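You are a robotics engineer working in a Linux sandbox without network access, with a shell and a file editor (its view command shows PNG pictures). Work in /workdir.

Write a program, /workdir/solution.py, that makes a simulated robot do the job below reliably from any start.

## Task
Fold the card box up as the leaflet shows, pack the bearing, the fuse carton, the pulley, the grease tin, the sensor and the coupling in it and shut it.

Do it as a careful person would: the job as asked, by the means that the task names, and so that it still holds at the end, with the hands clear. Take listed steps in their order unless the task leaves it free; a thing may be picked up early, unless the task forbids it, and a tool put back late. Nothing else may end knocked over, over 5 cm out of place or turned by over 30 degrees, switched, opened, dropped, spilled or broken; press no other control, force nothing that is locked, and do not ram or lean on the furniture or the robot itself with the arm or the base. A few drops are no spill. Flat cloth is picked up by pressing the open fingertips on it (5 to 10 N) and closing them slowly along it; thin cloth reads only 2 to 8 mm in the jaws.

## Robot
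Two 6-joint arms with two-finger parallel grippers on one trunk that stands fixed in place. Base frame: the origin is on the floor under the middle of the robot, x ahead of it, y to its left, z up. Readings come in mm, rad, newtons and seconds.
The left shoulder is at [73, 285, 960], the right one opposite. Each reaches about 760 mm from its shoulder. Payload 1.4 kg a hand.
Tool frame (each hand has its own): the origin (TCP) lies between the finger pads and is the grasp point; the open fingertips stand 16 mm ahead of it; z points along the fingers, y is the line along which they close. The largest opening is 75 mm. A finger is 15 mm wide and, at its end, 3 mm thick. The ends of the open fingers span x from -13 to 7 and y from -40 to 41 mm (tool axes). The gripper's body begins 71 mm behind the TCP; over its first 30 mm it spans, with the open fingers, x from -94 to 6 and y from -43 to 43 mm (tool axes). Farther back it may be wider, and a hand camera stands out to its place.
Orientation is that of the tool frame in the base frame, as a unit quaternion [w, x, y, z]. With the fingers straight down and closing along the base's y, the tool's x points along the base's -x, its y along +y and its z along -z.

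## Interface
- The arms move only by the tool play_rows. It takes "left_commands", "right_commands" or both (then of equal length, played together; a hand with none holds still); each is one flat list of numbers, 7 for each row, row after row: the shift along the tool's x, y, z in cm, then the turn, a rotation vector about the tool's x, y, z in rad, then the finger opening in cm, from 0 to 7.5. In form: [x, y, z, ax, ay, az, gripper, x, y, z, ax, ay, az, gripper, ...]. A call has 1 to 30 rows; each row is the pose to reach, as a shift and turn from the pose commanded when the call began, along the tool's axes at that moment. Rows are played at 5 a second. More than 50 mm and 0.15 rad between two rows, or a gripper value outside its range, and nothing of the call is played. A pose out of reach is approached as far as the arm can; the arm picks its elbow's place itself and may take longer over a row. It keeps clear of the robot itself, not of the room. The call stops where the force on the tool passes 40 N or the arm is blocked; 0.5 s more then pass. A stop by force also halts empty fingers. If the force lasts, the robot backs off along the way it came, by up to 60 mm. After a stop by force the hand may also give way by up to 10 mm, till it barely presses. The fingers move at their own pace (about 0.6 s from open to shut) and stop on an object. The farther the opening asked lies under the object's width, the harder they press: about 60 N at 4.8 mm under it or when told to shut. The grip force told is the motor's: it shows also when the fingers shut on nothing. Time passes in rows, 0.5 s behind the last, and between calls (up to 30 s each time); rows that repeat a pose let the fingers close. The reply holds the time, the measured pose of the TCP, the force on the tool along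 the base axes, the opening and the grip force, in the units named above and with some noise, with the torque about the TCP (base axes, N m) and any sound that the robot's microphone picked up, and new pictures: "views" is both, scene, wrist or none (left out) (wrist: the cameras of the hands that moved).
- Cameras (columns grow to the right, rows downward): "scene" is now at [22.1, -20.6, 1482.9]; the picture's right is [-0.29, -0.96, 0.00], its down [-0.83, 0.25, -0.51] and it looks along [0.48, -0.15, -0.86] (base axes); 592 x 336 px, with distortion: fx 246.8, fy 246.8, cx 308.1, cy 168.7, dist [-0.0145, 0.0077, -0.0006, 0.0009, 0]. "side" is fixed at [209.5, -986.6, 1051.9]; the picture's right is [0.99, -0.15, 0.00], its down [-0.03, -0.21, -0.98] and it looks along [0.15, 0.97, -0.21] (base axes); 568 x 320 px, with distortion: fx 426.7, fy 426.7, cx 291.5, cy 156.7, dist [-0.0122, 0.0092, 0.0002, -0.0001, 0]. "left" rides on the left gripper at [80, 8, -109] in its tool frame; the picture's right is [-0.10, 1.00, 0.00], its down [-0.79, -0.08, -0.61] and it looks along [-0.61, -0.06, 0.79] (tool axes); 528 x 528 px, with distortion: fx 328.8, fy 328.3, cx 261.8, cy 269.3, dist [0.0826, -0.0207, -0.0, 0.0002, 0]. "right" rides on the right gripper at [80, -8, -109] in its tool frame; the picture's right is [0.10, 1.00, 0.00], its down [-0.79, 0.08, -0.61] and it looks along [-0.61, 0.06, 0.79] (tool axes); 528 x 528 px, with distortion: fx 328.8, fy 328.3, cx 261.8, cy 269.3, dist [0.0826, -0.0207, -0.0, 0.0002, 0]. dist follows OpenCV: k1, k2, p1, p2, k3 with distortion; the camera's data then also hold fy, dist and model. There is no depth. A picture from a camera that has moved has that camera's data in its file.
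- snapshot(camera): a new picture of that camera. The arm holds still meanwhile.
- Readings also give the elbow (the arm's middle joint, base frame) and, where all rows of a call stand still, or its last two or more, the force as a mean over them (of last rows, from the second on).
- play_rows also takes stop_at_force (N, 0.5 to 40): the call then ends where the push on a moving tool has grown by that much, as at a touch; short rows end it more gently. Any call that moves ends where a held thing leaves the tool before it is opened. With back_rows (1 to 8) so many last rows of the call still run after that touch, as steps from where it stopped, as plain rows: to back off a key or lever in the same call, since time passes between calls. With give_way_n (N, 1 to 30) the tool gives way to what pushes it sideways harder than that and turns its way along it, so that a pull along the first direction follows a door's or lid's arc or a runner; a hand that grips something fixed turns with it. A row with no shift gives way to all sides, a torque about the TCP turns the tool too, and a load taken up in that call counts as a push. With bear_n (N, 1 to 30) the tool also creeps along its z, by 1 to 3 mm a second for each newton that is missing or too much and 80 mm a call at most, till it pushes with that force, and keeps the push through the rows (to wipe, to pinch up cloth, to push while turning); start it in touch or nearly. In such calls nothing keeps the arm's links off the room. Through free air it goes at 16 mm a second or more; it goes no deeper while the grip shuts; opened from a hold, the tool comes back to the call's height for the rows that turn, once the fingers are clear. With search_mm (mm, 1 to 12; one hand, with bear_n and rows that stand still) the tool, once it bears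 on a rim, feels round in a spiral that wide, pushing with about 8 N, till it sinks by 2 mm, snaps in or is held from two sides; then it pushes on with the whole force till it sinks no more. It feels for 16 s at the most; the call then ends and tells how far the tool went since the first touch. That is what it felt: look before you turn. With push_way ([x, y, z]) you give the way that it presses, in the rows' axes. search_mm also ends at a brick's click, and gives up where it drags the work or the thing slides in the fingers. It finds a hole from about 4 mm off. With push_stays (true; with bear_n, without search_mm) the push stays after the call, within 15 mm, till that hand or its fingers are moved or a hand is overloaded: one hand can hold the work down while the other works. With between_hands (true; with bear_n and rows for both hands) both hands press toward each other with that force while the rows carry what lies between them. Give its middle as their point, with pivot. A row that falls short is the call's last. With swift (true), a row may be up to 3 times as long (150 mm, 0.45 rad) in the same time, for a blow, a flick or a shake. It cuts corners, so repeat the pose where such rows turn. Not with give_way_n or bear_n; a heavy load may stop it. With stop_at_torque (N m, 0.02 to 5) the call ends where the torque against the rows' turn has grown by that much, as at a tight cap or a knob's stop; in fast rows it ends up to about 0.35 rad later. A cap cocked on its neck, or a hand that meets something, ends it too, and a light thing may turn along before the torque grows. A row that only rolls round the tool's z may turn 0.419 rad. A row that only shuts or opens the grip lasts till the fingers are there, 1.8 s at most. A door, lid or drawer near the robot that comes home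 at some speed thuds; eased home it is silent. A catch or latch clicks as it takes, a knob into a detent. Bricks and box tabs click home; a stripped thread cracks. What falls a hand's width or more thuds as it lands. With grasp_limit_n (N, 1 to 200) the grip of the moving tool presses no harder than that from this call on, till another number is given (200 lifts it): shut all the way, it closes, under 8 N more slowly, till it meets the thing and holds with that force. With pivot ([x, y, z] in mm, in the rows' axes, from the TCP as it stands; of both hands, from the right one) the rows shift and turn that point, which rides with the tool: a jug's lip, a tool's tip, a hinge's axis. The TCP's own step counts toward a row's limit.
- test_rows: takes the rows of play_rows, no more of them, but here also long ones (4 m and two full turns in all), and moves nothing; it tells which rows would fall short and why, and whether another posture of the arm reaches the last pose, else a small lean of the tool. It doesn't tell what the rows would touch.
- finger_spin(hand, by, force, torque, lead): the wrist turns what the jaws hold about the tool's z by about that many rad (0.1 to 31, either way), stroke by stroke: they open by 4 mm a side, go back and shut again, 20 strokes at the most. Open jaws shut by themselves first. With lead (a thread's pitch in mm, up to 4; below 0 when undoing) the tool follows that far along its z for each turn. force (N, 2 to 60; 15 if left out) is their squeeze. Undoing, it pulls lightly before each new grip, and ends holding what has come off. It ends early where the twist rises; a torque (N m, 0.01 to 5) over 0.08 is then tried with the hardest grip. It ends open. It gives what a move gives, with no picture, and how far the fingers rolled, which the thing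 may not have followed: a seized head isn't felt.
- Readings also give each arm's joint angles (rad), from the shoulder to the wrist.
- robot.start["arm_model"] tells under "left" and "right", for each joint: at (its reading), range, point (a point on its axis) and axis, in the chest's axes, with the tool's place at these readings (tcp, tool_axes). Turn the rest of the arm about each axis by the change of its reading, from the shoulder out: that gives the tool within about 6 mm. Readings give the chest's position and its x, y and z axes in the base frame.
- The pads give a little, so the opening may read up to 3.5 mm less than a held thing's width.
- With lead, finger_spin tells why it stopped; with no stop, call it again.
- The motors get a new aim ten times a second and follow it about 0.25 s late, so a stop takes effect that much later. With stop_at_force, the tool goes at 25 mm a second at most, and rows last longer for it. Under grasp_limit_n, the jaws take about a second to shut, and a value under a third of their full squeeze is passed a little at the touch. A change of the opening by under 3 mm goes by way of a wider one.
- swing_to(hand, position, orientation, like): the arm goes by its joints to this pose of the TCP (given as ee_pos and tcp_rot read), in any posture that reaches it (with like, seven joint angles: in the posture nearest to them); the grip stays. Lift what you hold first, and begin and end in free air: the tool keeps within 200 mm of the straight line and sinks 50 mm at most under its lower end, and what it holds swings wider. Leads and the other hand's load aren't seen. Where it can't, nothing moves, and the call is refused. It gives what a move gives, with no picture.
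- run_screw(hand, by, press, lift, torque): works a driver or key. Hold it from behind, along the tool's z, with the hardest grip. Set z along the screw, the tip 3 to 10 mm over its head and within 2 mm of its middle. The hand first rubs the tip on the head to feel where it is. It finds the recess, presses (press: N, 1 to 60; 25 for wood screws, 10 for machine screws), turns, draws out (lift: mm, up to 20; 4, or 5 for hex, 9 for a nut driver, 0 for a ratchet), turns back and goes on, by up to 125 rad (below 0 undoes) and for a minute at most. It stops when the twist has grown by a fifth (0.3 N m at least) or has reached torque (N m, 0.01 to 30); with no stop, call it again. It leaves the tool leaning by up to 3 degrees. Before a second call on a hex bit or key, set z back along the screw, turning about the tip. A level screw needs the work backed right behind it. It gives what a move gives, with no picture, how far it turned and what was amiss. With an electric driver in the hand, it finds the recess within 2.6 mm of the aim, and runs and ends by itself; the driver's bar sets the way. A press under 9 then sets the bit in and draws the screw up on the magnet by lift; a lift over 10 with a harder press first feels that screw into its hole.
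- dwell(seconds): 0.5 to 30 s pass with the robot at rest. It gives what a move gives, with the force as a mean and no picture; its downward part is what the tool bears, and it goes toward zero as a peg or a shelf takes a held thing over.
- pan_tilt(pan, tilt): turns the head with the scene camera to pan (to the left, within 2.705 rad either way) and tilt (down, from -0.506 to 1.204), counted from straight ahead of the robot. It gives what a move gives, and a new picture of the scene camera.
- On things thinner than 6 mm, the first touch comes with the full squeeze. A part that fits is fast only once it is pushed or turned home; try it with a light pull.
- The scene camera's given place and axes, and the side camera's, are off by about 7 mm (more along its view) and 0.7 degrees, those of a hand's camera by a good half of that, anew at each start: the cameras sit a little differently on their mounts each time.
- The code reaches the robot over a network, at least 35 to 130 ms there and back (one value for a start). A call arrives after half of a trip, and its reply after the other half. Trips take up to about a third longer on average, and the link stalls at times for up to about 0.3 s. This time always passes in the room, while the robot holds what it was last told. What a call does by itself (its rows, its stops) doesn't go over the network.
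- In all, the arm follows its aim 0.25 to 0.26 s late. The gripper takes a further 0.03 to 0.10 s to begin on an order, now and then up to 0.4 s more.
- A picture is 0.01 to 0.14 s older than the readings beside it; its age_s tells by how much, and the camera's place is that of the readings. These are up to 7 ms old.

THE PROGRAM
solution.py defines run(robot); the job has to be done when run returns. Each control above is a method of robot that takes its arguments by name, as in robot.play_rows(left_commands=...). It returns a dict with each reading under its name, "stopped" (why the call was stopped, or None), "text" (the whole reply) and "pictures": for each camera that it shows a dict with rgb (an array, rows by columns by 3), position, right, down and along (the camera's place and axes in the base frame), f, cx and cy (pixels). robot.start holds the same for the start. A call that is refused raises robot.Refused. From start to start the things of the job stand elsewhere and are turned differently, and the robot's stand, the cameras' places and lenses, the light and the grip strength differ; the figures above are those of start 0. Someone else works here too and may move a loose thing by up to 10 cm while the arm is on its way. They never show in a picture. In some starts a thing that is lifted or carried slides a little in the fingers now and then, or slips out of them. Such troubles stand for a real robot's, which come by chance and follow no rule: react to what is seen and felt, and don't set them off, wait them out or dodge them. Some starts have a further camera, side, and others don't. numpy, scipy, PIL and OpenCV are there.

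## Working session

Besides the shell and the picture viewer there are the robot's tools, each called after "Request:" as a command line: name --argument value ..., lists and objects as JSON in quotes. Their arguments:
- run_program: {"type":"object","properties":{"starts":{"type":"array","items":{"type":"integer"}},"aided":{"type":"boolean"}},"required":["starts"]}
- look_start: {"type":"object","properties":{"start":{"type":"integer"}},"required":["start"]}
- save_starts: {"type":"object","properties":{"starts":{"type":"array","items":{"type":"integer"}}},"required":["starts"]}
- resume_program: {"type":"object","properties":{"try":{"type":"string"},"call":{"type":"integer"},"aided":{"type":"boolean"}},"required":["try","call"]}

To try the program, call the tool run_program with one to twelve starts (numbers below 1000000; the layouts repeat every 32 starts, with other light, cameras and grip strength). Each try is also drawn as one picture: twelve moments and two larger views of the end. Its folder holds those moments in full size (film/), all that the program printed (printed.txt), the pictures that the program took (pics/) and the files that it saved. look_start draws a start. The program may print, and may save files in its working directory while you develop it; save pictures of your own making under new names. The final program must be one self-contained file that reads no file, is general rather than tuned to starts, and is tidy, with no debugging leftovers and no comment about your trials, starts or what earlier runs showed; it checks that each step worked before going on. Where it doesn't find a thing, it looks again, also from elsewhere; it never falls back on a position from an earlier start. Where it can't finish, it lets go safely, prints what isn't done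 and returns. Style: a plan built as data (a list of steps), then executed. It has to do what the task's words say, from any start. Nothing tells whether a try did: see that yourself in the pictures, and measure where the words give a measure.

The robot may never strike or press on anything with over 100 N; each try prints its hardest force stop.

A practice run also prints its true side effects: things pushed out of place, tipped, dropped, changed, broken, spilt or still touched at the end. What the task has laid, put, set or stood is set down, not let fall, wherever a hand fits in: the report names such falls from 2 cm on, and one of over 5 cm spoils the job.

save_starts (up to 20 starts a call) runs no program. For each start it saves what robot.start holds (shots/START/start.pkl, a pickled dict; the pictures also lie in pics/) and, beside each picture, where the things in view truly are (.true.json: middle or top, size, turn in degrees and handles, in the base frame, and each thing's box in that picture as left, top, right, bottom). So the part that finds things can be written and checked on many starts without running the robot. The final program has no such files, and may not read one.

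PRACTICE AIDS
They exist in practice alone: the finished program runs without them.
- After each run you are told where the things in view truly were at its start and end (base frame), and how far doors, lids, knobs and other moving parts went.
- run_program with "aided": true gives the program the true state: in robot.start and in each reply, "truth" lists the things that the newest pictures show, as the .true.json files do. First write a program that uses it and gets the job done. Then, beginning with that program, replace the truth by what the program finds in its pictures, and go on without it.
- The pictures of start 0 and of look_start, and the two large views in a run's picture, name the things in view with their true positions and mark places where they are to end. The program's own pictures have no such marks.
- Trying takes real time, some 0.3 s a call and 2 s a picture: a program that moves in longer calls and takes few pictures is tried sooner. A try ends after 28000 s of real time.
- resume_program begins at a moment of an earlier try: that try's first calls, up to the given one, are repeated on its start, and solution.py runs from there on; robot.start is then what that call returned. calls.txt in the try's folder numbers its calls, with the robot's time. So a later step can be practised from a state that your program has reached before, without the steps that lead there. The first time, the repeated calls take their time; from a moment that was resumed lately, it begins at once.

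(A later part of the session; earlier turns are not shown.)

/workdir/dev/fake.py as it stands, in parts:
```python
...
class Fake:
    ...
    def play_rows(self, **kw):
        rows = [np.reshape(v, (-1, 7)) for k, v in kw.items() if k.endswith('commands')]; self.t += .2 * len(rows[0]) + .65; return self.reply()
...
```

```bash
cd /workdir && cat dev/x_dev.py dev/c_see0.py dev/mk.sh dev/fake.py dev/last.sh dev/mont.py; ls runs; ls runs/027_start30
```

```text
import pickle, os, sys, time
from PIL import Image
np.set_printoptions(precision=1, suppress=True, linewidth=200)
TRUTH = {'side_r': 'right side', 'side_l': 'left side', 'ear_fr': 'right front ear', 'ear_fl': 'left front ear', 'ear_br': 'right back ear', 'ear_bl': 'left back ear', 'front': 'front wall', 'top': 'wall top', 'inner': 'inner wall', 'back': 'back wall', 'lid': 'lid', 'wing_r': 'right lid wing', 'wing_l': 'left lid wing', 'tuck': 'tuck flap'}
SHORT = {'card box ' + v: k for k, v in TRUTH.items()}


class Dev(Cell):
    calls = 0; truth = []; bias = None

    def call(self, name, **kw):
        r = super().call(name, **kw); self.calls += 1
        extra = [l for l in r['text'].split('\n') if not l.startswith(('time_s', 'left_', 'right_', 'chest', 'head pan', 'taken', 'stops so')) and 'joints allow' not in l]
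        if extra: print('   !!', self.calls, extra)
        self.truth = r.get('truth', [])
        if 'time_s' in r: self.time = r['time_s']
        return r

    def true_box(self):
        b = [t for t in self.truth if t['name'] == 'card box']
        return b and vec(*b[0]['centre'][:2], np.radians(b[0]['yaw'])).tolist()

    def oracle(self):
        for t in self.truth:
            if t['name'] in SHORT: self.world.x[ANGLE.start + FOLDS.index(SHORT[t['name']])] = np.radians(t['now'])
        b = self.true_box()
        if b:
            if self.bias is None: self.bias = self.world.x[[30, 31, 35]] - b
            self.world.x[[30, 31, 35]] = self.bias + b

    def told(self):
        out = {SHORT.get(t['name'], t['name']): round(t['now']) for t in self.truth if 'now' in t and abs(t['now']) > 1.5}
        b = [t for t in self.truth if t['name'] == 'card box']
        return str(out).replace("'", '') + (f" box {[int(v) for v in b[0]['centre']]} {b[0]['yaw']:.0f} {b[0]['tilt']}" if b else '')

    def mark(self, name='', folder=None):
        print('MARK', self.calls, name, 't', self.time, self.told())
        keep = dict(calls=self.calls, x=self.world.x.copy(), P=self.world.P.copy(), kin={h: self.world.kin[h].__dict__ for h in HANDS}, bias=self.bias, obstacles=self.obstacles,
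                    arms={h: {k: v for k, v in a.__dict__.items() if k not in ('world', 'kin')} for h, a in self.arms.items()},
                    hold=folder and (folder.holder, folder.holding and tuple(folder.holding)))
        pickle.dump(keep, open(f'state_{self.calls}.pkl', 'wb'))

    @classmethod
    def resume(cls, robot, path):
        d = pickle.load(open(path, 'rb')); c = cls.__new__(cls); c.robot = robot; c.reply = robot.start; c.heard = ''
        kin = {}
        for h in HANDS: kin[h] = Kinematics.__new__(Kinematics); kin[h].__dict__.update(d['kin'][h])
        c.world = World(kin); c.world.x, c.world.P = d['x'], d['P']; c.calls = d['calls']; c.arms = {}; c.bias = d.get('bias')
        c.obstacles = d.get('obstacles', np.array([[0, 0, -1e4, 1.]])); c.truth = robot.start.get('truth', []); c.time = 0
        for h in HANDS:
            a = c.arms[h] = Arm.__new__(Arm); a.__dict__.update(d['arms'][h]); a.world = c.world; a.kin = kin[h]
        f = DevFolder(c)
        if d.get('hold') and d['hold'][0]: f.holder, f.holding = d['hold'][0], Way(*d['hold'][1])
        return c, f

    def look(self, camera):
        r = self.call('snapshot', camera=camera); d = r['pictures'][camera]
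        a = self.arms.get(camera)
        pic = Picture(camera, d, a.q.copy() if a else None, a.slack if a else None)
        Image.fromarray(d['rgb']).save(f'p{self.calls:03d}_{camera}.png')
        pickle.dump(dict(camera=camera, data=d, joints=pic.joints, slack=pic.slack, truth=r.get('truth'), x=self.world.x.copy(), P=self.world.P.copy(), q={h: a.q.copy() for h, a in self.arms.items()}, width={h: a.width for h, a in self.arms.items()}, kin={h: self.world.kin[h].__dict__ for h in HANDS}), open(f'p{self.calls:03d}_{camera}.pkl', 'wb'))
        return pic


def felt(c, hand):
    a = c.arms[hand]; J = a.kin.levers(a.q)
    return c.world.box()[0].T @ np.linalg.lstsq(J / STIFFNESS[:, None] / FRICTION[:, None], (a.told - a.q - a.lead) / FRICTION, rcond=None)[0]


class DevFolder(Folder):
    def note(self, what, way):
        c = self.cell; print(f' {c.calls} {what} {self.hand} at', c.at(self.hand)[0], 'err', self.error(way), 'felt', felt(c, self.hand), f'w {c.arms[self.hand].width:.1f}', c.told())

    def choose(self, cost, ways, touching, weight, what):
        t = time.time()
        try: hand, i, h = super().choose(cost, ways, touching, weight, what)
        except Trouble: self.why(ways, touching, weight); raise
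        w = pick(ways[2], i); n = lambda v: np.round(v).astype(int)
        print(f'> {what}: {hand} cost {cost[i]:.2f} p', n(w.p), 'z', n(w.R[:, 2] * 100), 'x', n(w.R[:, 0] * 100), *(('hold', n(h.p), n(h.R[:, 2] * 100), n(h.R[:, 0] * 100)) if h else ()), f'{time.time() - t:.1f}s')
        return hand, i, h

    def why(self, ways, touching, weight):
        from collections import Counter
        c = self.cell; Rb, tb = c.world.box()
        for hand in HANDS:
            n = Counter(); arm = c.arms[hand]; q, push, strain = c.solve(hand, ways); alive = np.ones(len(strain), bool)
            def kill(mask, name):
                k = int((alive & mask).sum()); alive[mask] = False
                if k: n[name] += k
            for i, way in enumerate(ways): kill(arm.joints(*c.to_base(way.p + 0 * q[i, :, :3], way.R))[1] < .06, f'ik{i}')
            kill(np.abs(push).max((0, 2)) > .32, 'bend'); kill(~np.isfinite(strain), 'bentik')
            for i, way in enumerate(ways):
                b = arm.body(q[i], way.grip); kill(c.room(b) < 8, f'room{i}'); b = placed(b[:, :-4], -tb @ Rb, Rb.T)
                for bounds, (name, (R, t)) in zip(BOUNDS, panel_poses({**c.world.angles(), **way.folds}).items()):
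                    g = block_gaps((b[..., :3] - t) @ R, *bounds) - b[..., 3]
                    if name not in touching: kill(g[:, :2 * len(FINGER)].min(1) < 3, f'{i}:{name}:finger')
                    kill(g[:, 2 * len(FINGER):].min(1) < 3, f'{i}:{name}:body')
            print(hand, dict(n), 'ok', alive.sum(), 'holds', alive.any() and weight and len(self.holds(OTHER[hand], weight, [pick(w, alive.argmax()) for w in ways])[0]))


def _samples():
    rows = []
    def add(panel, a, b, kind, step=5.0):
        a, b = vec(*a), vec(*b); L = np.linalg.norm(b - a); n = max(1, int(L / step))
        for t in (np.arange(n) + .5) / n:
            rows.append((NAMES.index(panel), kind, *(a + (b - a) * t), *((b - a) / L)))
    for name, (parent, point, axis, outline) in PANELS.items():
        hinges = [(vec(*PANELS[n][1]), PANELS[n][2][:2], n) for n in FOLDS if n == name or PANELS[n][0] == name]
        for a, b in zip(outline, outline[1:] + outline[:1]):
            on = [n for c, ax, n in hinges if all(abs((p[0] - c[0]) * ax[1] - (p[1] - c[1]) * ax[0]) < .1 for p in (a, b))]
            if not on:
                if name == 'inner' and a[1] == b[1]:
                    for sg in (1, -1):
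                        add(name, *[(sg * x, y) for x, y in TABS][::sg], 0)
                    add(name, (-30, a[1]), (30, a[1]), 0)
                else:
                    add(name, a, b, 0)
            elif name in on and name not in ('top', 'inner', 'front'):
                add(name, a, b, 1, 7.0)
    for slot in (SLOT, mirrored(SLOT)):
        add('base', slot[0], slot[1], 0); add('base', slot[2], slot[3], 0)
    return np.array(rows)


SAMPLES = _samples()
TIP_SEEN = np.array([[6.5, -39.3, 16.0], [6.5, 39.3, 16.0]])


class Picture:
    def __init__(self, camera, data, joints=None, slack=None):
        self.camera, self.data, self.joints, self.slack = camera, data, joints, slack
        self.rgb = data['rgb'].astype(np.float32)
        self.R = Rotation.from_matrix(np.array([data['right'], data['down'], data['along']]).T).as_matrix()
        self.t = np.array(data['position'], float)
        self.K = np.array([[data['f'], 0, data['cx']], [0, data.get('fy', data['f']), data['cy']], [0, 0, 1]])
        self.dist = np.array(data.get('dist', np.zeros(5)), float)
        self.warm = gaussian_filter(self.rgb[..., 0] - self.rgb[..., 2], 0.7)
        self.grey = gaussian_filter(self.rgb.mean(2), 0.7)

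    def pixels(self, Y):
        z = np.maximum(Y[..., 2], 1e-3)
        x, y = Y[..., 0] / z, Y[..., 1] / z
        r2 = np.minimum(x * x + y * y, 3.0)
        k1, k2, p1, p2, k3 = self.dist
        d = 1 + r2 * (k1 + r2 * (k2 + r2 * k3))
        return np.stack([self.K[0, 0] * (x * d + 2 * p1 * x * y + p2 * (r2 + 2 * x * x)) + self.K[0, 2],
                         self.K[1, 1] * (y * d + p1 * (r2 + 2 * y * y) + 2 * p2 * x * y) + self.K[1, 2]], -1)

    def rays(self, uv):
        xy = cv2.undistortPoints(np.array(uv, float).reshape(1, -1, 2), self.K, self.dist).reshape(-1, 2)
        return np.c_[xy, np.ones(len(xy))]


def sample(image, uv, order=1, outside=0.0):
    return map_coordinates(image, [uv[..., 1], uv[..., 0]], order=order, cval=outside)


OFFSET = {'left': slice(0, 6), 'right': slice(12, 18)}
MOUNT = {'left': slice(6, 12), 'right': slice(18, 24), 'scene': slice(24, 30)}
BOX = slice(30, 36)
ANGLE = slice(36, 50)
SHAKE = slice(50, 56)
PLAY = vec(.005, .001, .001, .002, .002, .001)


class World:
    def __init__(self, kin):
        self.kin = kin
        self.x = np.zeros(56); self.x[32] = TABLE
        arm = [.025] * 3 + [.04] * 3 + [4.] * 3 + [.007] * 3
        self.P = np.diag(np.array(arm * 2 + [7.] * 3 + [.012] * 3 + [20, 20, 1, 1e-3, 1e-3, .1] + [1e-3] * 14 + [1] * 6) ** 2)

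    def box(self, x=None):
        b = (self.x if x is None else x)[BOX]
        return turn(vec(b[3], b[4], 0)) @ turn(EZ * b[5]), b[:3]

    def angles(self, x=None):
        return dict(zip(FOLDS, np.degrees((self.x if x is None else x)[ANGLE])))

    def camera(self, pic, x=None):
        x = self.x if x is None else x
        m, s = x[MOUNT[pic.camera]], x[SHAKE]
        R, t = pic.R @ turn(m[3:]), pic.t + pic.R @ m[:3]
        if pic.camera in HANDS:
            k = self.kin[pic.camera]
            (p0, R0), (p1, R1) = k.forward(pic.joints), k.forward(pic.joints + x[OFFSET[pic.camera]] - PLAY * pic.slack)
            R, t = R1 @ R0.T @ R, p1 + R1 @ R0.T @ (t - p0)
        return turn(s[3:]) @ R, t + s[:3]

    def twists(self, pic, x):
        R, t = self.camera(pic, x)
        out = np.zeros((6, len(x)))
        for part in (MOUNT[pic.camera], OFFSET.get(pic.camera), SHAKE):
            for i in range(part.start, part.stop) if part else ():
                y = x.copy(); y[i] += 1e-5
                R2, t2 = self.camera(pic, y); D = R2 @ R.T
                out[:, i] = np.r_[t2 - t, D[2, 1], D[0, 2], D[1, 0]] / 1e-5
        return R, t, out

    def solve(self, x, J, r, sigma, soft):
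        info = np.linalg.inv(self.P); d = np.zeros(len(x))
        for k in range(7):
            e = (r - J @ d) / sigma
            w = 1 / sigma ** 2 / (1 + (e / max(1.2, soft / (1 + k))) ** 2)
            H = info + J.T @ (J * w[:, None])
            d = np.linalg.solve(H, J.T @ (w * r) + info @ (self.x - x))
        return x + d, np.linalg.inv(H), r - J @ d

    def fit_tips(self, pic, uv, half):
        p, B = self.kin[pic.camera].forward(pic.joints)
        pts = (TIP_SEEN + [[0, 37.5 - half, 0], [0, half - 37.5, 0]]) @ B.T + p
        def model(x):
            m = x[MOUNT[pic.camera]]
            return pic.pixels((pts - pic.t - pic.R @ m[:3]) @ (pic.R @ turn(m[3:]))).ravel()
        x = self.x.copy()
        for _ in range(3):
            J = np.array([(model(x + e * 1e-5) - model(x)) / 1e-5 for e in np.eye(len(x))]).T
            x, P, e = self.solve(x, J, uv.ravel() - model(x), np.full(4, .8), 100)
        self.x, self.P = x, P

    def fit_flat(self, pic, ranges=(8, 4, 3), mask=None):
        self.x[SHAKE] = 0; self.P[SHAKE, :] = 0; self.P[:, SHAKE] = 0
        self.P[SHAKE, SHAKE] = np.diag(np.array([.7] * 3 + [.003] * 3 if pic.camera in HANDS else [.1] * 3 + [1e-4] * 3) ** 2)
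        x = self.x.copy(); S = SAMPLES
        keep = ~((S[:, 1] == 0) & (np.abs(S[:, 2]) > 90) & (np.abs(S[:, 2]) < 97) & (np.abs(S[:, 3]) < 128)); S = S[keep]
        if pic.camera == 'scene': S = S[(S[:, 1] == 0) & (S[:, 0] > 0)]
        dark = cv2.dilate(((pic.grey < .55 * np.percentile(pic.grey, 75)) & (pic.warm < .25 * pic.grey)).astype(np.uint8), np.ones((3, 3)))
        dark = cv2.dilate(cv2.morphologyEx(dark, cv2.MORPH_OPEN, np.ones((7, 7))), np.ones((3, 3))).astype(float)
        for rg in ranges:
            Rc, tc, T = self.twists(pic, x); Rb, tb = self.box(x)
            X = np.c_[S[:, 2:4], np.full(len(S), CARD)] @ Rb.T + tb
            along = np.c_[S[:, 4:6], np.zeros(len(S))] @ Rb.T; out = np.cross(along, Rb[:, 2])
            see = lambda X: pic.pixels((X - tc) @ Rc)
            uv = see(X); d = see(X + along) - uv; d /= np.linalg.norm(d, axis=1)[:, None] + 1e-9; n = np.c_[d[:, 1], -d[:, 0]]
            n *= np.sign(((see(X + out) - uv) * n).sum(1))[:, None]
            s = np.arange(-rg - 6, rg + 6.01, .5); line = uv[:, None] + n[:, None] * s[None, :, None]
            bad = sample(dark, line, 0, 1) > 0
            w = sample(pic.warm, line); g = (np.roll(w, 2, 1) - np.roll(w, -2, 1)) / 10
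            v = gaussian_filter1d(sample(pic.grey, line), 2, 1); g2 = ((np.roll(v, 10, 1) + np.roll(v, -10, 1)) / 2 - v) / 2
            g = np.where(S[:, 1:2] == 0, g, g2 * (rg <= 8))
            g[bad | np.roll(bad, 4, 1) | np.roll(bad, -4, 1)] = 0; g[:, :12] = 0; g[:, -12:] = 0
            k = np.clip(g.argmax(1), 1, len(s) - 2); i = np.arange(len(k))
            ok = (g[i, k] > 1) & (k > 12) & (k < len(s) - 13) & ~bad[:, len(s) // 2] & ((X - tc) @ Rc[:, 2] > 30)
            off = s[k] + .5 * np.clip(.5 * (g[i, k - 1] - g[i, k + 1]) / (g[i, k - 1] - 2 * g[i, k] + g[i, k + 1] - 1e-6), -1, 1)
            G = np.stack([((see(X + e * .1) - uv) * n).sum(1) * 10 for e in np.eye(3)], 1)
            J = -np.c_[G, np.cross(X - tc, G)] @ T
            J[:, BOX] = np.c_[G, np.cross(X - tb, G)]
            x, P, e = self.solve(x, J[ok], off[ok], np.where(S[ok, 1] == 0, 1., 1.6) * max(1, rg / 6), rg)
        self.x, self.P = x, P
        return ok.sum(), np.median(np.abs(e))

    def ortho(self, pic, xs, ys, z=TABLE + CARD):
        R, t = self.camera(pic); gx, gy = np.meshgrid(xs, ys, indexing='ij')
        return pic.pixels((np.stack([gx, gy, gx * 0 + z], -1) - t) @ R)

    def find_blank(self, pic):
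        xs, ys = np.arange(-100, 1000, 5.), np.arange(-600, 900, 5.)
        uv = self.ortho(pic, xs, ys)
        hue = np.log((pic.rgb[..., 0] + 8) / (pic.rgb[..., 2] + 8)); hue -= np.median(hue)
        seen = sample(np.clip((hue - .12) / .2, 0, 1) * (pic.grey > .3 * np.median(pic.grey)), uv).astype(np.float32)
        best = (-1e9,)
        for yaw in np.arange(-180, 180, 3.):
            T = np.zeros((150, 150), np.uint8)
            for *_, outline in PANELS.values():
                cv2.fillPoly(T, [np.round(((np.array(outline) @ rz(yaw)[:2, :2].T)[:, ::-1] / 5 + 75) * 16).astype(np.int32)], 1, shift=4)
            T = 2. * T - cv2.dilate(T, np.ones((11, 11)))
            _, score, _, at = cv2.minMaxLoc(cv2.matchTemplate(seen, T.astype(np.float32), cv2.TM_CCORR))
            best = max(best, (score / (T > 0).sum(), xs[at[1] + 75], ys[at[0] + 75], np.radians(yaw)))
        self.x[[30, 31, 35]] = best[1:]
        return best[0]


def find_tips(world, pics):
    pic = pics[0]; v = np.max([p.rgb.max(2) / np.percentile(p.rgb.max(2), 80) for p in pics], 0)
    p, B = world.kin[pic.camera].forward(pic.joints); out = []
    for u0, v0 in np.round(pic.pixels((TIP_SEEN @ B.T + p - pic.t) @ pic.R)).astype(int):
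        w = gaussian_filter(v[v0 - 45:v0 + 70, u0 - 60:u0 + 60], .6)
        level = (np.percentile(w[-10:], 15) + np.median(w[:30])) / 2
        n, lab = cv2.connectedComponents((w < level).astype(np.uint8))
        ys, xs = np.nonzero(lab == np.bincount(lab[-1][lab[-1] > 0]).argmax())
        top = ys.min(); u = xs[ys <= top + 2].mean()
        column = w[max(top - 4, 0):top + 5, int(round(u))]
        y = max(top - 4, 0) - .5 + np.clip((column - column[-1]) / (column[0] - column[-1] + 1e-6), 0, 1).sum()
        out.append((u0 - 60 + u, v0 - 45 + y))
    return np.array(out)
#!/bin/bash
cd /workdir; cat > /tmp/run_now.py; cat src/a_math.py src/b_box.py src/c_shape.py dev/c_see0.py src/d_move.py src/e_cell.py src/g_fold.py dev/x_dev.py /tmp/run_now.py > solution.py; python3 -m py_compile solution.py
"""Dry run of solution.py on a robot that follows its commands."""
import sys, os, re, pickle, runpy, numpy as np, time
os.makedirs('/tmp/dry', exist_ok=True); os.chdir('/tmp/dry')
G = runpy.run_path('/workdir/solution.py'); globals().update({k: v for k, v in G.items() if not k.startswith('__')})
st = pickle.load(open(f'/workdir/shots/{sys.argv[1]}/start.pkl', 'rb'))
class Fake:
    start = st; t = 0
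    def reply(self):
        c = Fake.cell; r = dict(time_s=round(self.t, 1), text='time_s', stopped=None, pictures=st['pictures'], truth=[])
        for h, a in c.arms.items():
            q = np.zeros(7); q[a.kin.JOINTS] = a.goal
            r.update({h + '_joint angles': q, h + '_ee_pos': a.kin.forward(a.goal)[0], h + '_grip_width': a.grip, h + '_wrist_force': np.zeros(3), h + '_grasp_force': 0})
        return r
    def play_rows(self, **kw):
        rows = [np.reshape(v, (-1, 7)) for k, v in kw.items() if k.endswith('commands')]; self.t += .2 * len(rows[0]) + .65; return self.reply()
    def __getattr__(self, n): return lambda **kw: self.reply()
D = G['Dev']; call = D.call
def spy(self, n, **kw): Fake.cell = self; return call(self, n, **kw)
D.call = spy
F = G['Folder']
if hasattr(F, 'push'):
    pry, push = F.pry, F.push
    def setang(self, fold, a): self.world.x[ANGLE.start + FOLDS.index(fold)] = np.radians(a)
    def pry2(self, fold, r, pl, end, *a, **k): o = pry(self, fold, r, pl, end, *a, **k); setang(self, fold, rest(end[-1])); return o
    def push2(self, fold, end, *a, **k): push(self, fold, end, *a, **k); setang(self, fold, rest(end))
    F.pry, F.push = pry2, push2
t = time.time(); G['run'](Fake()); print('cpu', time.time() - t)
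#!/bin/bash
cd /workdir; d=$(ls -d runs/* | tail -1); echo $d; grep -v "stops so far: [0-9]*'\]" $d/printed.txt | cut -c1-260; date
import sys
from PIL import Image, ImageDraw
out=sys.argv[1]; cols=int(sys.argv[2]); fs=sys.argv[3:]
rot=False; sc=1
while fs and fs[0].startswith('-'):
    if fs[0]=='-r': rot=True
    else: sc=float(fs[0][2:])
    fs=fs[1:]
ims=[Image.open(f).convert('RGB') for f in fs]
if rot: ims=[i.rotate(180) if i.width==i.height else i for i in ims]
ims=[i.resize((int(i.width*sc),int(i.height*sc)),Image.LANCZOS) for i in ims]
w=max(i.width for i in ims);h=max(i.height for i in ims)
W=Image.new('RGB',(w*cols,h*((len(ims)+cols-1)//cols)))
for k,(i,f) in enumerate(zip(ims,fs)):
    ImageDraw.Draw(i).text((3,3),f.split('/')[-1][:-4],fill=(255,0,0))
    W.paste(i,((k%cols)*w,(k//cols)*h))
W.save(out)
003_start3
004_start3
005_start3
006_start30
007_start30
008_start30
009_start30
010_start30
011_start30
012_start30
013_start30
014_start30
015_start30
016_start30
017_start30
018_start30
019_start30
020_start30
021_start30
022_start30
023_start30
024_start30
025_start30
026_start30
027_start30
calls.txt
film
film.png
p048_scene.pkl
p048_scene.png
pics
printed.txt
solution.py
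state_55.pkl
```

```bash
cd /workdir && cat dev/e_exp.py | sed -n 130,221p; cat runs/027_start30/calls.txt | tail -30; cat runs/027_start30/printed.txt | tail -40; cat shots/30/pics/*scene.true.json | head -c 6000
```

```text
    """Tool whose wrist leans toward out by lean degrees; camera side toward x."""
    return aim(-(unit(out) * np.sin(np.radians(lean)) + EZ * np.cos(np.radians(lean))), x)


STIFF = vec(80, 80, 80, 10, 10, 10) * 1000.0


def load(c, hand, F):
    """Feed-forward for a force (box frame) that the fingertips are to exert."""
    a = c.arms[hand]; p, R = a.kin.forward(a.goal)
    a.push = a.kin.jacobian(a.goal, p + R @ TIP)[:3].T @ (c.world.box()[0] @ np.array(F, float)) / STIFF


def felt(c, hand):
    a = c.arms[hand]; p, R = a.kin.forward(a.q); J = a.kin.jacobian(a.q, p + R @ TIP)[:3]
    return c.world.box()[0].T @ np.linalg.lstsq(J.T / STIFF[:, None] / FRICTION[:, None], (a.told - a.q - a.lead) / FRICTION, rcond=None)[0]


def hold(c, hand, p, R, grip, F=10):
    c.swing(hand, p + 40 * EZ, R, grip=grip); c.go(hand, (p + 6 * EZ, R), step=15); c.go(hand, (p, R), step=3)
    for f in (F / 3, 2 * F / 3, F):
        load(c, hand, (0, 0, -f)); c.go(hand, (p, R))
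    c.say(hand, 'hold'); print('  felt', felt(c, hand))


def press(c, hand, F, n=1, move=None):
    """Ramp the feed-forward force to F over n rows."""
    a = c.arms[hand]; old = a.push.copy(); load(c, hand, F); new = a.push.copy()
    goals = move or [a.goal - PLAY * a.lead / FRICTION]
    n = max(n, len(goals), int(np.ceil(np.abs(new - old).max() / .06))); goals = goals + [goals[-1]] * (n - len(goals)); cmd = []
    for i, g in enumerate(goals):
        a.push = old + (new - old) * (i + 1) / n; cmd += a.commands([g])
    c.call('play_rows', **{hand + '_commands': a.rows(cmd, [a.grip] * n)})


def both(c, h, p, R, F, step=3):
    press(c, h, F, 1, c.path(h, [(p, R)], step))


def now(c, name):
    return ([t['now'] for t in c.truth if SHORT.get(t['name'], t['name']) == name] + [None])[0]


def stroke(c, h, way, **kw):
    """way: list of (p, R, F[, grip]); one row each at least, forces ramped."""
    a = c.arms[h]; cmd = []; grips = []; Rb = c.world.box()[0]
    for p, R, F, *g in way:
        goals = c.path(h, [(p, R)], kw.get('step', 8)); old = a.push.copy()
        P, Q = a.kin.forward(goals[-1]); new = a.kin.jacobian(goals[-1], P + Q @ TIP)[:3].T @ (Rb @ np.array(F, float)) / STIFF
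        n = max(len(goals), int(np.ceil(np.abs(new - old).max() / .05))); goals += [goals[-1]] * (n - len(goals))
        g0 = a.grip
        for i, q in enumerate(goals):
            a.push = old + (new - old) * (i + 1) / n; cmd += a.commands([q])
            if g: a.grip = g0 + (g[0] - g0) * (i + 1) / n
            grips.append(a.grip)
    kw.pop('step', None)
    for i in range(0, len(cmd), 30):
        c.call('play_rows', **{h + '_commands': a.rows(cmd[i:i + 30], grips[i:i + 30])}, **kw)


def send(c, h, cmd, grips, **kw):
    a = c.arms[h]; out = []; gs = []; q0 = a.told
    for q, g in zip(cmd, grips):
        (p0, R0), (p1, R1) = a.kin.forward(q0), a.kin.forward(q)
        n = int(max(1, np.ceil(np.linalg.norm(p1 - p0) / 42), np.ceil(np.linalg.norm(rotvec(R0.T @ R1)) / .13)))
        out += [q0 + (q - q0) * (i + 1) / n for i in range(n)]; gs += [g] * n; q0 = q
    for i in range(0, len(out), 30):
        c.call('play_rows', **{h + '_commands': a.rows(out[i:i + 30], gs[i:i + 30])}, **kw)


def stroke(c, h, way, step=8, **kw):
    """way: list of (p, R, F[, grip]); one row each at least, forces ramped."""
    a = c.arms[h]; cmd = []; grips = []; Rb = c.world.box()[0]
    for p, R, F, *g in way:
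        goals = c.path(h, [(p, R)], step); old = a.push.copy()
        P, Q = a.kin.forward(goals[-1]); new = a.kin.jacobian(goals[-1], P + Q @ TIP)[:3].T @ (Rb @ (np.array(F, float) + np.zeros(3))) / STIFF
        n = max(len(goals), int(np.ceil(np.abs(new - old).max() / .07))); goals += [goals[-1]] * (n - len(goals))
        if g: a.grip = g[0]
        for i, q in enumerate(goals):
            a.push = old + (new - old) * (i + 1) / n; cmd += a.commands([q]); grips.append(a.grip)
    send(c, h, cmd, grips, **kw)


def hold(c, hand, p, R, grip, F=10):
    c.swing(hand, p + 40 * EZ, R, grip=grip)
    stroke(c, hand, [(p + 8 * EZ, R, 0), (p + 4 * EZ, R, 0), (p, R, 0), (p, R, -EZ * 2), (p, R, -EZ * F)])
    c.say(hand, 'hold'); print('  felt', felt(c, hand))


def unhold(c, hand, up=60):
    a = c.arms[hand]; Rb, tb = c.world.box(); p, R = a.aimed; p, R = Rb.T @ (p - tb), Rb.T @ R
    stroke(c, hand, [(p, R, 0), (p + 3 * EZ, R, EZ), (p + 10 * EZ, R, EZ), (p + up * EZ, R, 0)], step=20)
46 116.5 s play_rows
47 116.5 s snapshot
48 116.6 s snapshot
49 121.7 s play_rows
50 125.1 s play_rows
51 125.9 s play_rows
52 126.7 s play_rows
53 127.5 s play_rows
54 128.3 s play_rows
55 130.5 s play_rows
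56 140.3 s play_rows
57 144.0 s play_rows
58 145.8 s play_rows
59 148.4 s play_rows
60 151.6 s play_rows
61 153.8 s play_rows
62 157.2 s play_rows
63 159.2 s play_rows
64 161.4 s play_rows
65 165.6 s play_rows
66 167.6 s play_rows
67 172.6 s play_rows
68 174.8 s play_rows
69 178.2 s play_rows
70 180.3 s play_rows
71 182.1 s play_rows
72 186.3 s play_rows
73 188.1 s play_rows
74 192.7 s play_rows
75 196.1 s play_rows
 52 short 18.7 left at [-54.8  -0.7  23.8] err [-5.4 -0.7 18.3] felt [  5.3   1.8 -10.7] w 0.0 {side_l: 146, ear_bl: -26, ear_fl: -26} box [422, 59, 741] -92 0
 53 short 19.0 left at [-55.7  -1.   23.5] err [-5.6 -1.  18. ] felt [ 2.8  1.8 -9.3] w 0.0 {side_l: 146, ear_bl: -28, ear_fl: -28} box [422, 59, 741] -92 0
 54 reached 148.7 left at [-54.8  -1.2  23.6] err [-2.3 -1.2 18.1] felt [ 1.5  1.5 -8.8] w 0.0 {side_l: 146, ear_bl: -28, ear_fl: -28} box [422, 59, 741] -92 0
MARK 55 side_l t 130.5 {side_l: 82, ear_bl: -11, ear_fl: -11} box [422, 59, 741] -92 0
> lift the side_r: right cost 0.00 p [128   0   2] z [-10   0 -99] x [   0 -100    0] hold [-18   0   5] [ 21  35 -91] [ 27 -92 -29] 7.9s
 61 pry right at [128.7  -1.9  -0.5] err [ 1.  -1.9 -2.7] felt [ 0.2 -0.1 -2.7] w 41.8 {side_l: 82, ear_fl: -11, ear_bl: -11} box [422, 59, 741] -92 0
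 62 pry right at [58.5  4.3 32.9] err [-57.5   4.3  12.4] felt [-0.9  0.4  4.8] w 41.8 {side_l: 82, ear_fl: -11, ear_bl: -11} box [422, 59, 741] -92 0
 63 left right at [132.2  -3.3  28.1] err [16.1 -3.3  7.6] felt [0.4 0.2 0.8] w 41.8 {side_l: 82, ear_fl: -11, ear_bl: -11} box [422, 59, 741] -92 0
 64 pry right at [126.8  -3.1  -0.2] err [-0.8 -3.1 -2.4] felt [ 0.4  0.1 -3.1] w 41.8 {side_l: 82, ear_fl: -11, ear_bl: -11} box [422, 59, 741] -92 0
 65 pry right at [56.5  6.6 50.2] err [-49.3   6.6  14. ] felt [ 0.6 -0.1  3.4] w 41.8 {side_l: 82, side_r: 3, ear_fl: -11, ear_bl: -11} box [422, 59, 741] -92 0
 66 left right at [133.2  -2.1  27.9] err [27.4 -2.1 -8.3] felt [0.4 0.  1.5] w 41.8 {side_r: 3, side_l: 82, ear_fl: -11, ear_bl: -11} box [422, 59, 741] -92 0
> lift the side_r: right cost 0.00 p [128   0   2] z [-10   0 -99] x [   0 -100    0] hold [-18   0   5] [ 21  35 -91] [ 27 -92 -29] 4.1s
 68 pry right at [128.5  -1.9  -0.4] err [ 0.9 -1.9 -2.6] felt [ 0.2 -0.  -2.8] w 41.8 {side_r: 3, side_l: 81, ear_fl: -11, ear_bl: -11} box [422, 59, 741] -92 0
 69 pry right at [114.7   0.1  18.3] err [-1.3  0.1 -2.3] felt [-10.4  -0.1   2.5] w 42.7 {side_r: 21, side_l: 81, ear_fl: -11, ear_bl: -11} box [422, 59, 741] -92 0
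 70 left right at [134.   -1.9   8. ] err [ 18.   -1.9 -12.6] felt [ 0.1 -0.   1.4] w 41.8 {side_r: 5, side_l: 81, ear_fl: -11, ear_bl: -11} box [422, 59, 741] -92 0
 71 pry right at [129.2  -1.5  -0.4] err [ 1.6 -1.5 -2.6] felt [ 0.1 -0.2 -2.7] w 41.8 {side_r: 6, side_l: 81, ear_fl: -11, ear_bl: -11} box [422, 59, 741] -92 0
 72 pry right at [92.4 -0.4 43.8] err [-13.5  -0.4   7.6] felt [-5.6  0.5  1.6] w 42.2 {side_r: 66, side_l: 81, ear_fl: -11, ear_bl: -11} box [422, 59, 741] -92 0
 73 left right at [129.4  -6.1  22.5] err [ 23.5  -6.1 -13.7] felt [-0.3  0.7 -1.1] w 41.8 {side_r: 31, side_l: 81, ear_fl: -11, ear_bl: -11} box [422, 59, 741] -92 0
> fold the side_r: right cost 0.19 p [133   0   9] z [-57   0 -82] x [   0 -100    0] hold [-18   0   5] [ 21  35 -91] [ 27 -92 -29] 3.1s
   !! 75 ['stopped in row 15 (right hand): the held thing left the tool; the commanded pose is now the measured one']
Traceback (most recent call last):
  File "solution.py", line 1126, in run
    f.push(name, 167, 42, (0, -30, 30), [name]); c.oracle(); c.look('right'); c.mark(name, f)
    ~~~~~~^^^^^^^^^^^^^^^^^^^^^^^^^^^^^^^^^^^^^
  File "solution.py", line 1003, in push
    self.work(entry, *arc)
    ~~~~~~~~~^^^^^^^^^^^^^
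  File "solution.py", line 924, in work
    self.cell.move(plan)
    ~~~~~~~~~~~~~~^^^^^^
  File "solution.py", line 679, in move
    self.play(tracks, **options)
    ~~~~~~~~~^^^^^^^^^^^^^^^^^^^
  File "solution.py", line 657, in play
    raise Trouble(reply['stopped'] or 'a pose was out of reach')
<run_path>.Trouble: stopped in row 15 (right hand): the held thing left the tool; the commanded pose is now the measured one
{"time_s": 0.0, "things": [{"name": "card box", "centre": [422.0, 59.0, 741.0], "size": [183.0, 153.0, 3.0], "yaw": -92.0, "tilt": 0, "foot_top_z": [740.0, 743.0], "box": [270, 191, 321, 229]}, {"name": "bearing", "centre": [550.0, -186.0, 752.0], "size": [42.0, 42.0, 16.0], "yaw": 177.0, "tilt": 0, "foot_top_z": [744.0, 760.0], "box": [351, 176, 362, 186]}, {"name": "card box inside", "top": [424.0, 59.0, 743.0], "size": [156.0, 116.0], "yaw": -92.0}, {"name": "fuse carton", "centre": [461.0, -174.0, 753.0], "size": [52.0, 34.0, 18.0], "yaw": 168.0, "tilt": 0, "foot_top_z": [744.0, 762.0], "box": [351, 192, 361, 207]}, {"name": "pulley", "centre": [539.0, -265.0, 754.0], "size": [38.0, 38.0, 20.0], "yaw": 172.0, "tilt": 0, "foot_top_z": [744.0, 764.0], "box": [370, 180, 380, 189]}, {"name": "grease tin", "centre": [450.0, -253.0, 753.0], "size": [44.0, 44.0, 19.0], "yaw": -176.0, "tilt": 0, "foot_top_z": [744.0, 763.0], "box": [370, 196, 383, 208]}, {"name": "sensor", "centre": [524.0, -344.0, 753.0], "size": [52.0, 28.0, 18.0], "yaw": 175.0, "tilt": 0, "foot_top_z": [744.0, 762.0]}, {"name": "coupling", "centre": [439.0, -332.0, 755.0], "size": [30.0, 30.0, 22.0], "yaw": 172.0, "tilt": 0, "foot_top_z": [744.0, 766.0], "box": [393, 200, 402, 210]}, {"name": "card box inner wall", "centre": [265.0, 65.0, 741.0], "handles": [[249.0, 65.0, 741.0]], "moves":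 "turns", "axis": [0.03, 1.0, 0.0], "pivot": [290.0, 64.0, 741.0], "now": 0.0, "shut_open": [90.0, 0.0], "box": [268, 241, 319, 259]}, {"name": "card box wall top", "centre": [293.0, 64.0, 741.0], "moves": "turns", "axis": [0.03, 1.0, 0.0], "pivot": [296.0, 64.0, 741.0], "now": -0.0, "shut_open": [90.0, 0.0], "box": [270, 240, 319, 244]}, {"name": "card box front wall", "centre": [321.0, 63.0, 741.0], "moves": "turns", "axis": [0.03, 1.0, 0.0], "pivot": [345.0, 62.0, 741.0], "now": -0.0, "shut_open": [90.0, 0.0], "box": [268, 226, 321, 242]}, {"name": "card box right front ear", "centre": [316.0, -53.0, 741.0], "handles": [[293.0, -48.0, 741.0]], "moves": "turns", "axis": [0.03, 1.0, 0.0], "pivot": [345.0, -55.0, 741.0], "now": -0.0, "shut_open": [90.0, 0.0], "box": [321, 228, 333, 245]}, {"name": "card box right side", "centre": [418.0, -57.0, 741.0], "moves": "turns", "axis": [-1.0, 0.03, 0.0], "pivot": [419.0, -32.0, 741.0], "now": 0.0, "shut_open": [90.0, 0.0], "box": [320, 198, 333, 229]}, {"name": "card box left front ear", "centre": [323.0, 179.0, 741.0], "handles": [[300.0, 170.0, 741.0]], "moves": "turns", "axis": [0.03, 1.0, 0.0], "pivot": [353.0, 179.0, 741.0], "now": -0.0, "shut_open": [90.0, 0.0], "box": [256, 226, 271, 242]}, {"name": "spares tray", "centre": [495.0, -259.0, 746.0], "size": [210.0, 270.0, 12.0], "yaw": 172.0, "tilt": 0, "foot_top_z": [740.0, 752.0], "box": [341, 170, 413, 221]}, {"name": "card box left side", "centre": [426.0, 176.0, 741.0], "moves": "turns", "axis": [1.0, -0.03, 0.0], "pivot": [425.0, 151.0, 741.0], "now": 0.0, "shut_open": [90.0, 0.0], "box": [258, 192, 276, 226]}]}
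```

View /workdir/runs/027_start30/film.png

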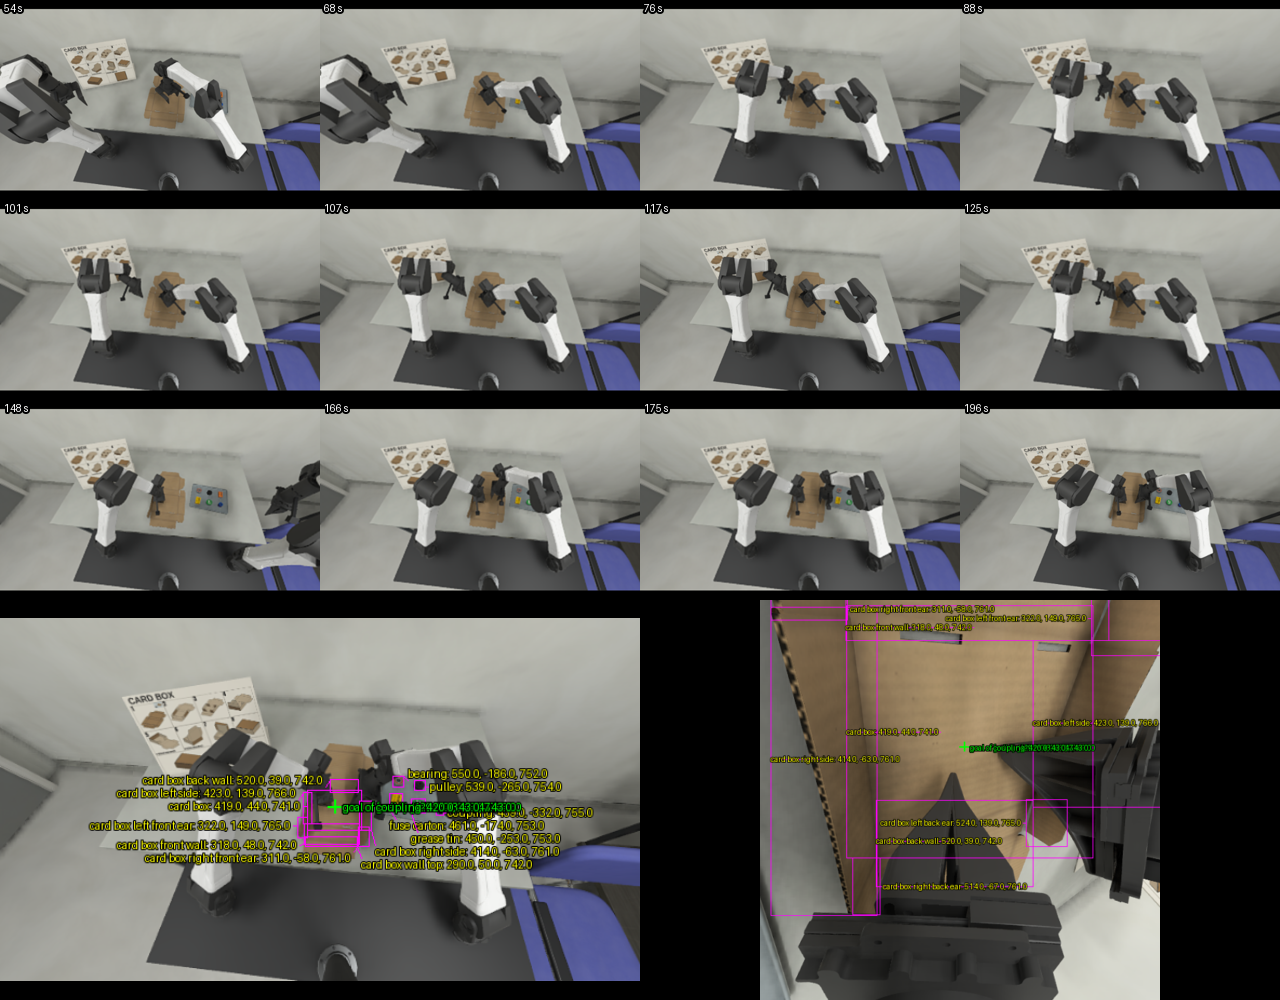

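```bash
cd /workdir && ls pics start0/pics runs/027_start30/film runs/027_start30/pics | head -80; ls /tmp/*.png | head -50
```

```text
pics:

runs/027_start30/film:
00_54s.png
01_68s.png
02_76s.png
03_88s.png
04_101s.png
05_107s.png
06_117s.png
07_125s.png
08_148s.png
09_166s.png
10_175s.png
11_196s.png

runs/027_start30/pics:
067_left.json
067_left.png
068_scene.json
068_scene.png

start0/pics:
000_left.json
000_left.png
000_right.json
000_right.png
000_scene.json
000_scene.png
000_side.json
000_side.png
/tmp/a.png
/tmp/m0.png
/tmp/m1.png
/tmp/m2.png
```

```bash
cd /workdir && cp solution.py /tmp/sol_keep.py && cat > solution.py <<'EOF'
import time
def run(robot):
    t0 = time.time(); print('start', time.strftime('%H:%M:%S'))
    for k in range(3):
        t = time.time()
        r = robot.play_rows(left_commands=[v for i in range(30) for v in (0, 0, -.1 * min(i, 29 - i), 0, 0, 0, 7.5)])
        print('rows', r['time_s'], round(time.time() - t, 1))
    for cam in ('scene', 'left'):
        t = time.time(); robot.snapshot(camera=cam); print(cam, round(time.time() - t, 1))
    print('end', time.strftime('%H:%M:%S'))
EOF
```

```text
(no output)
```

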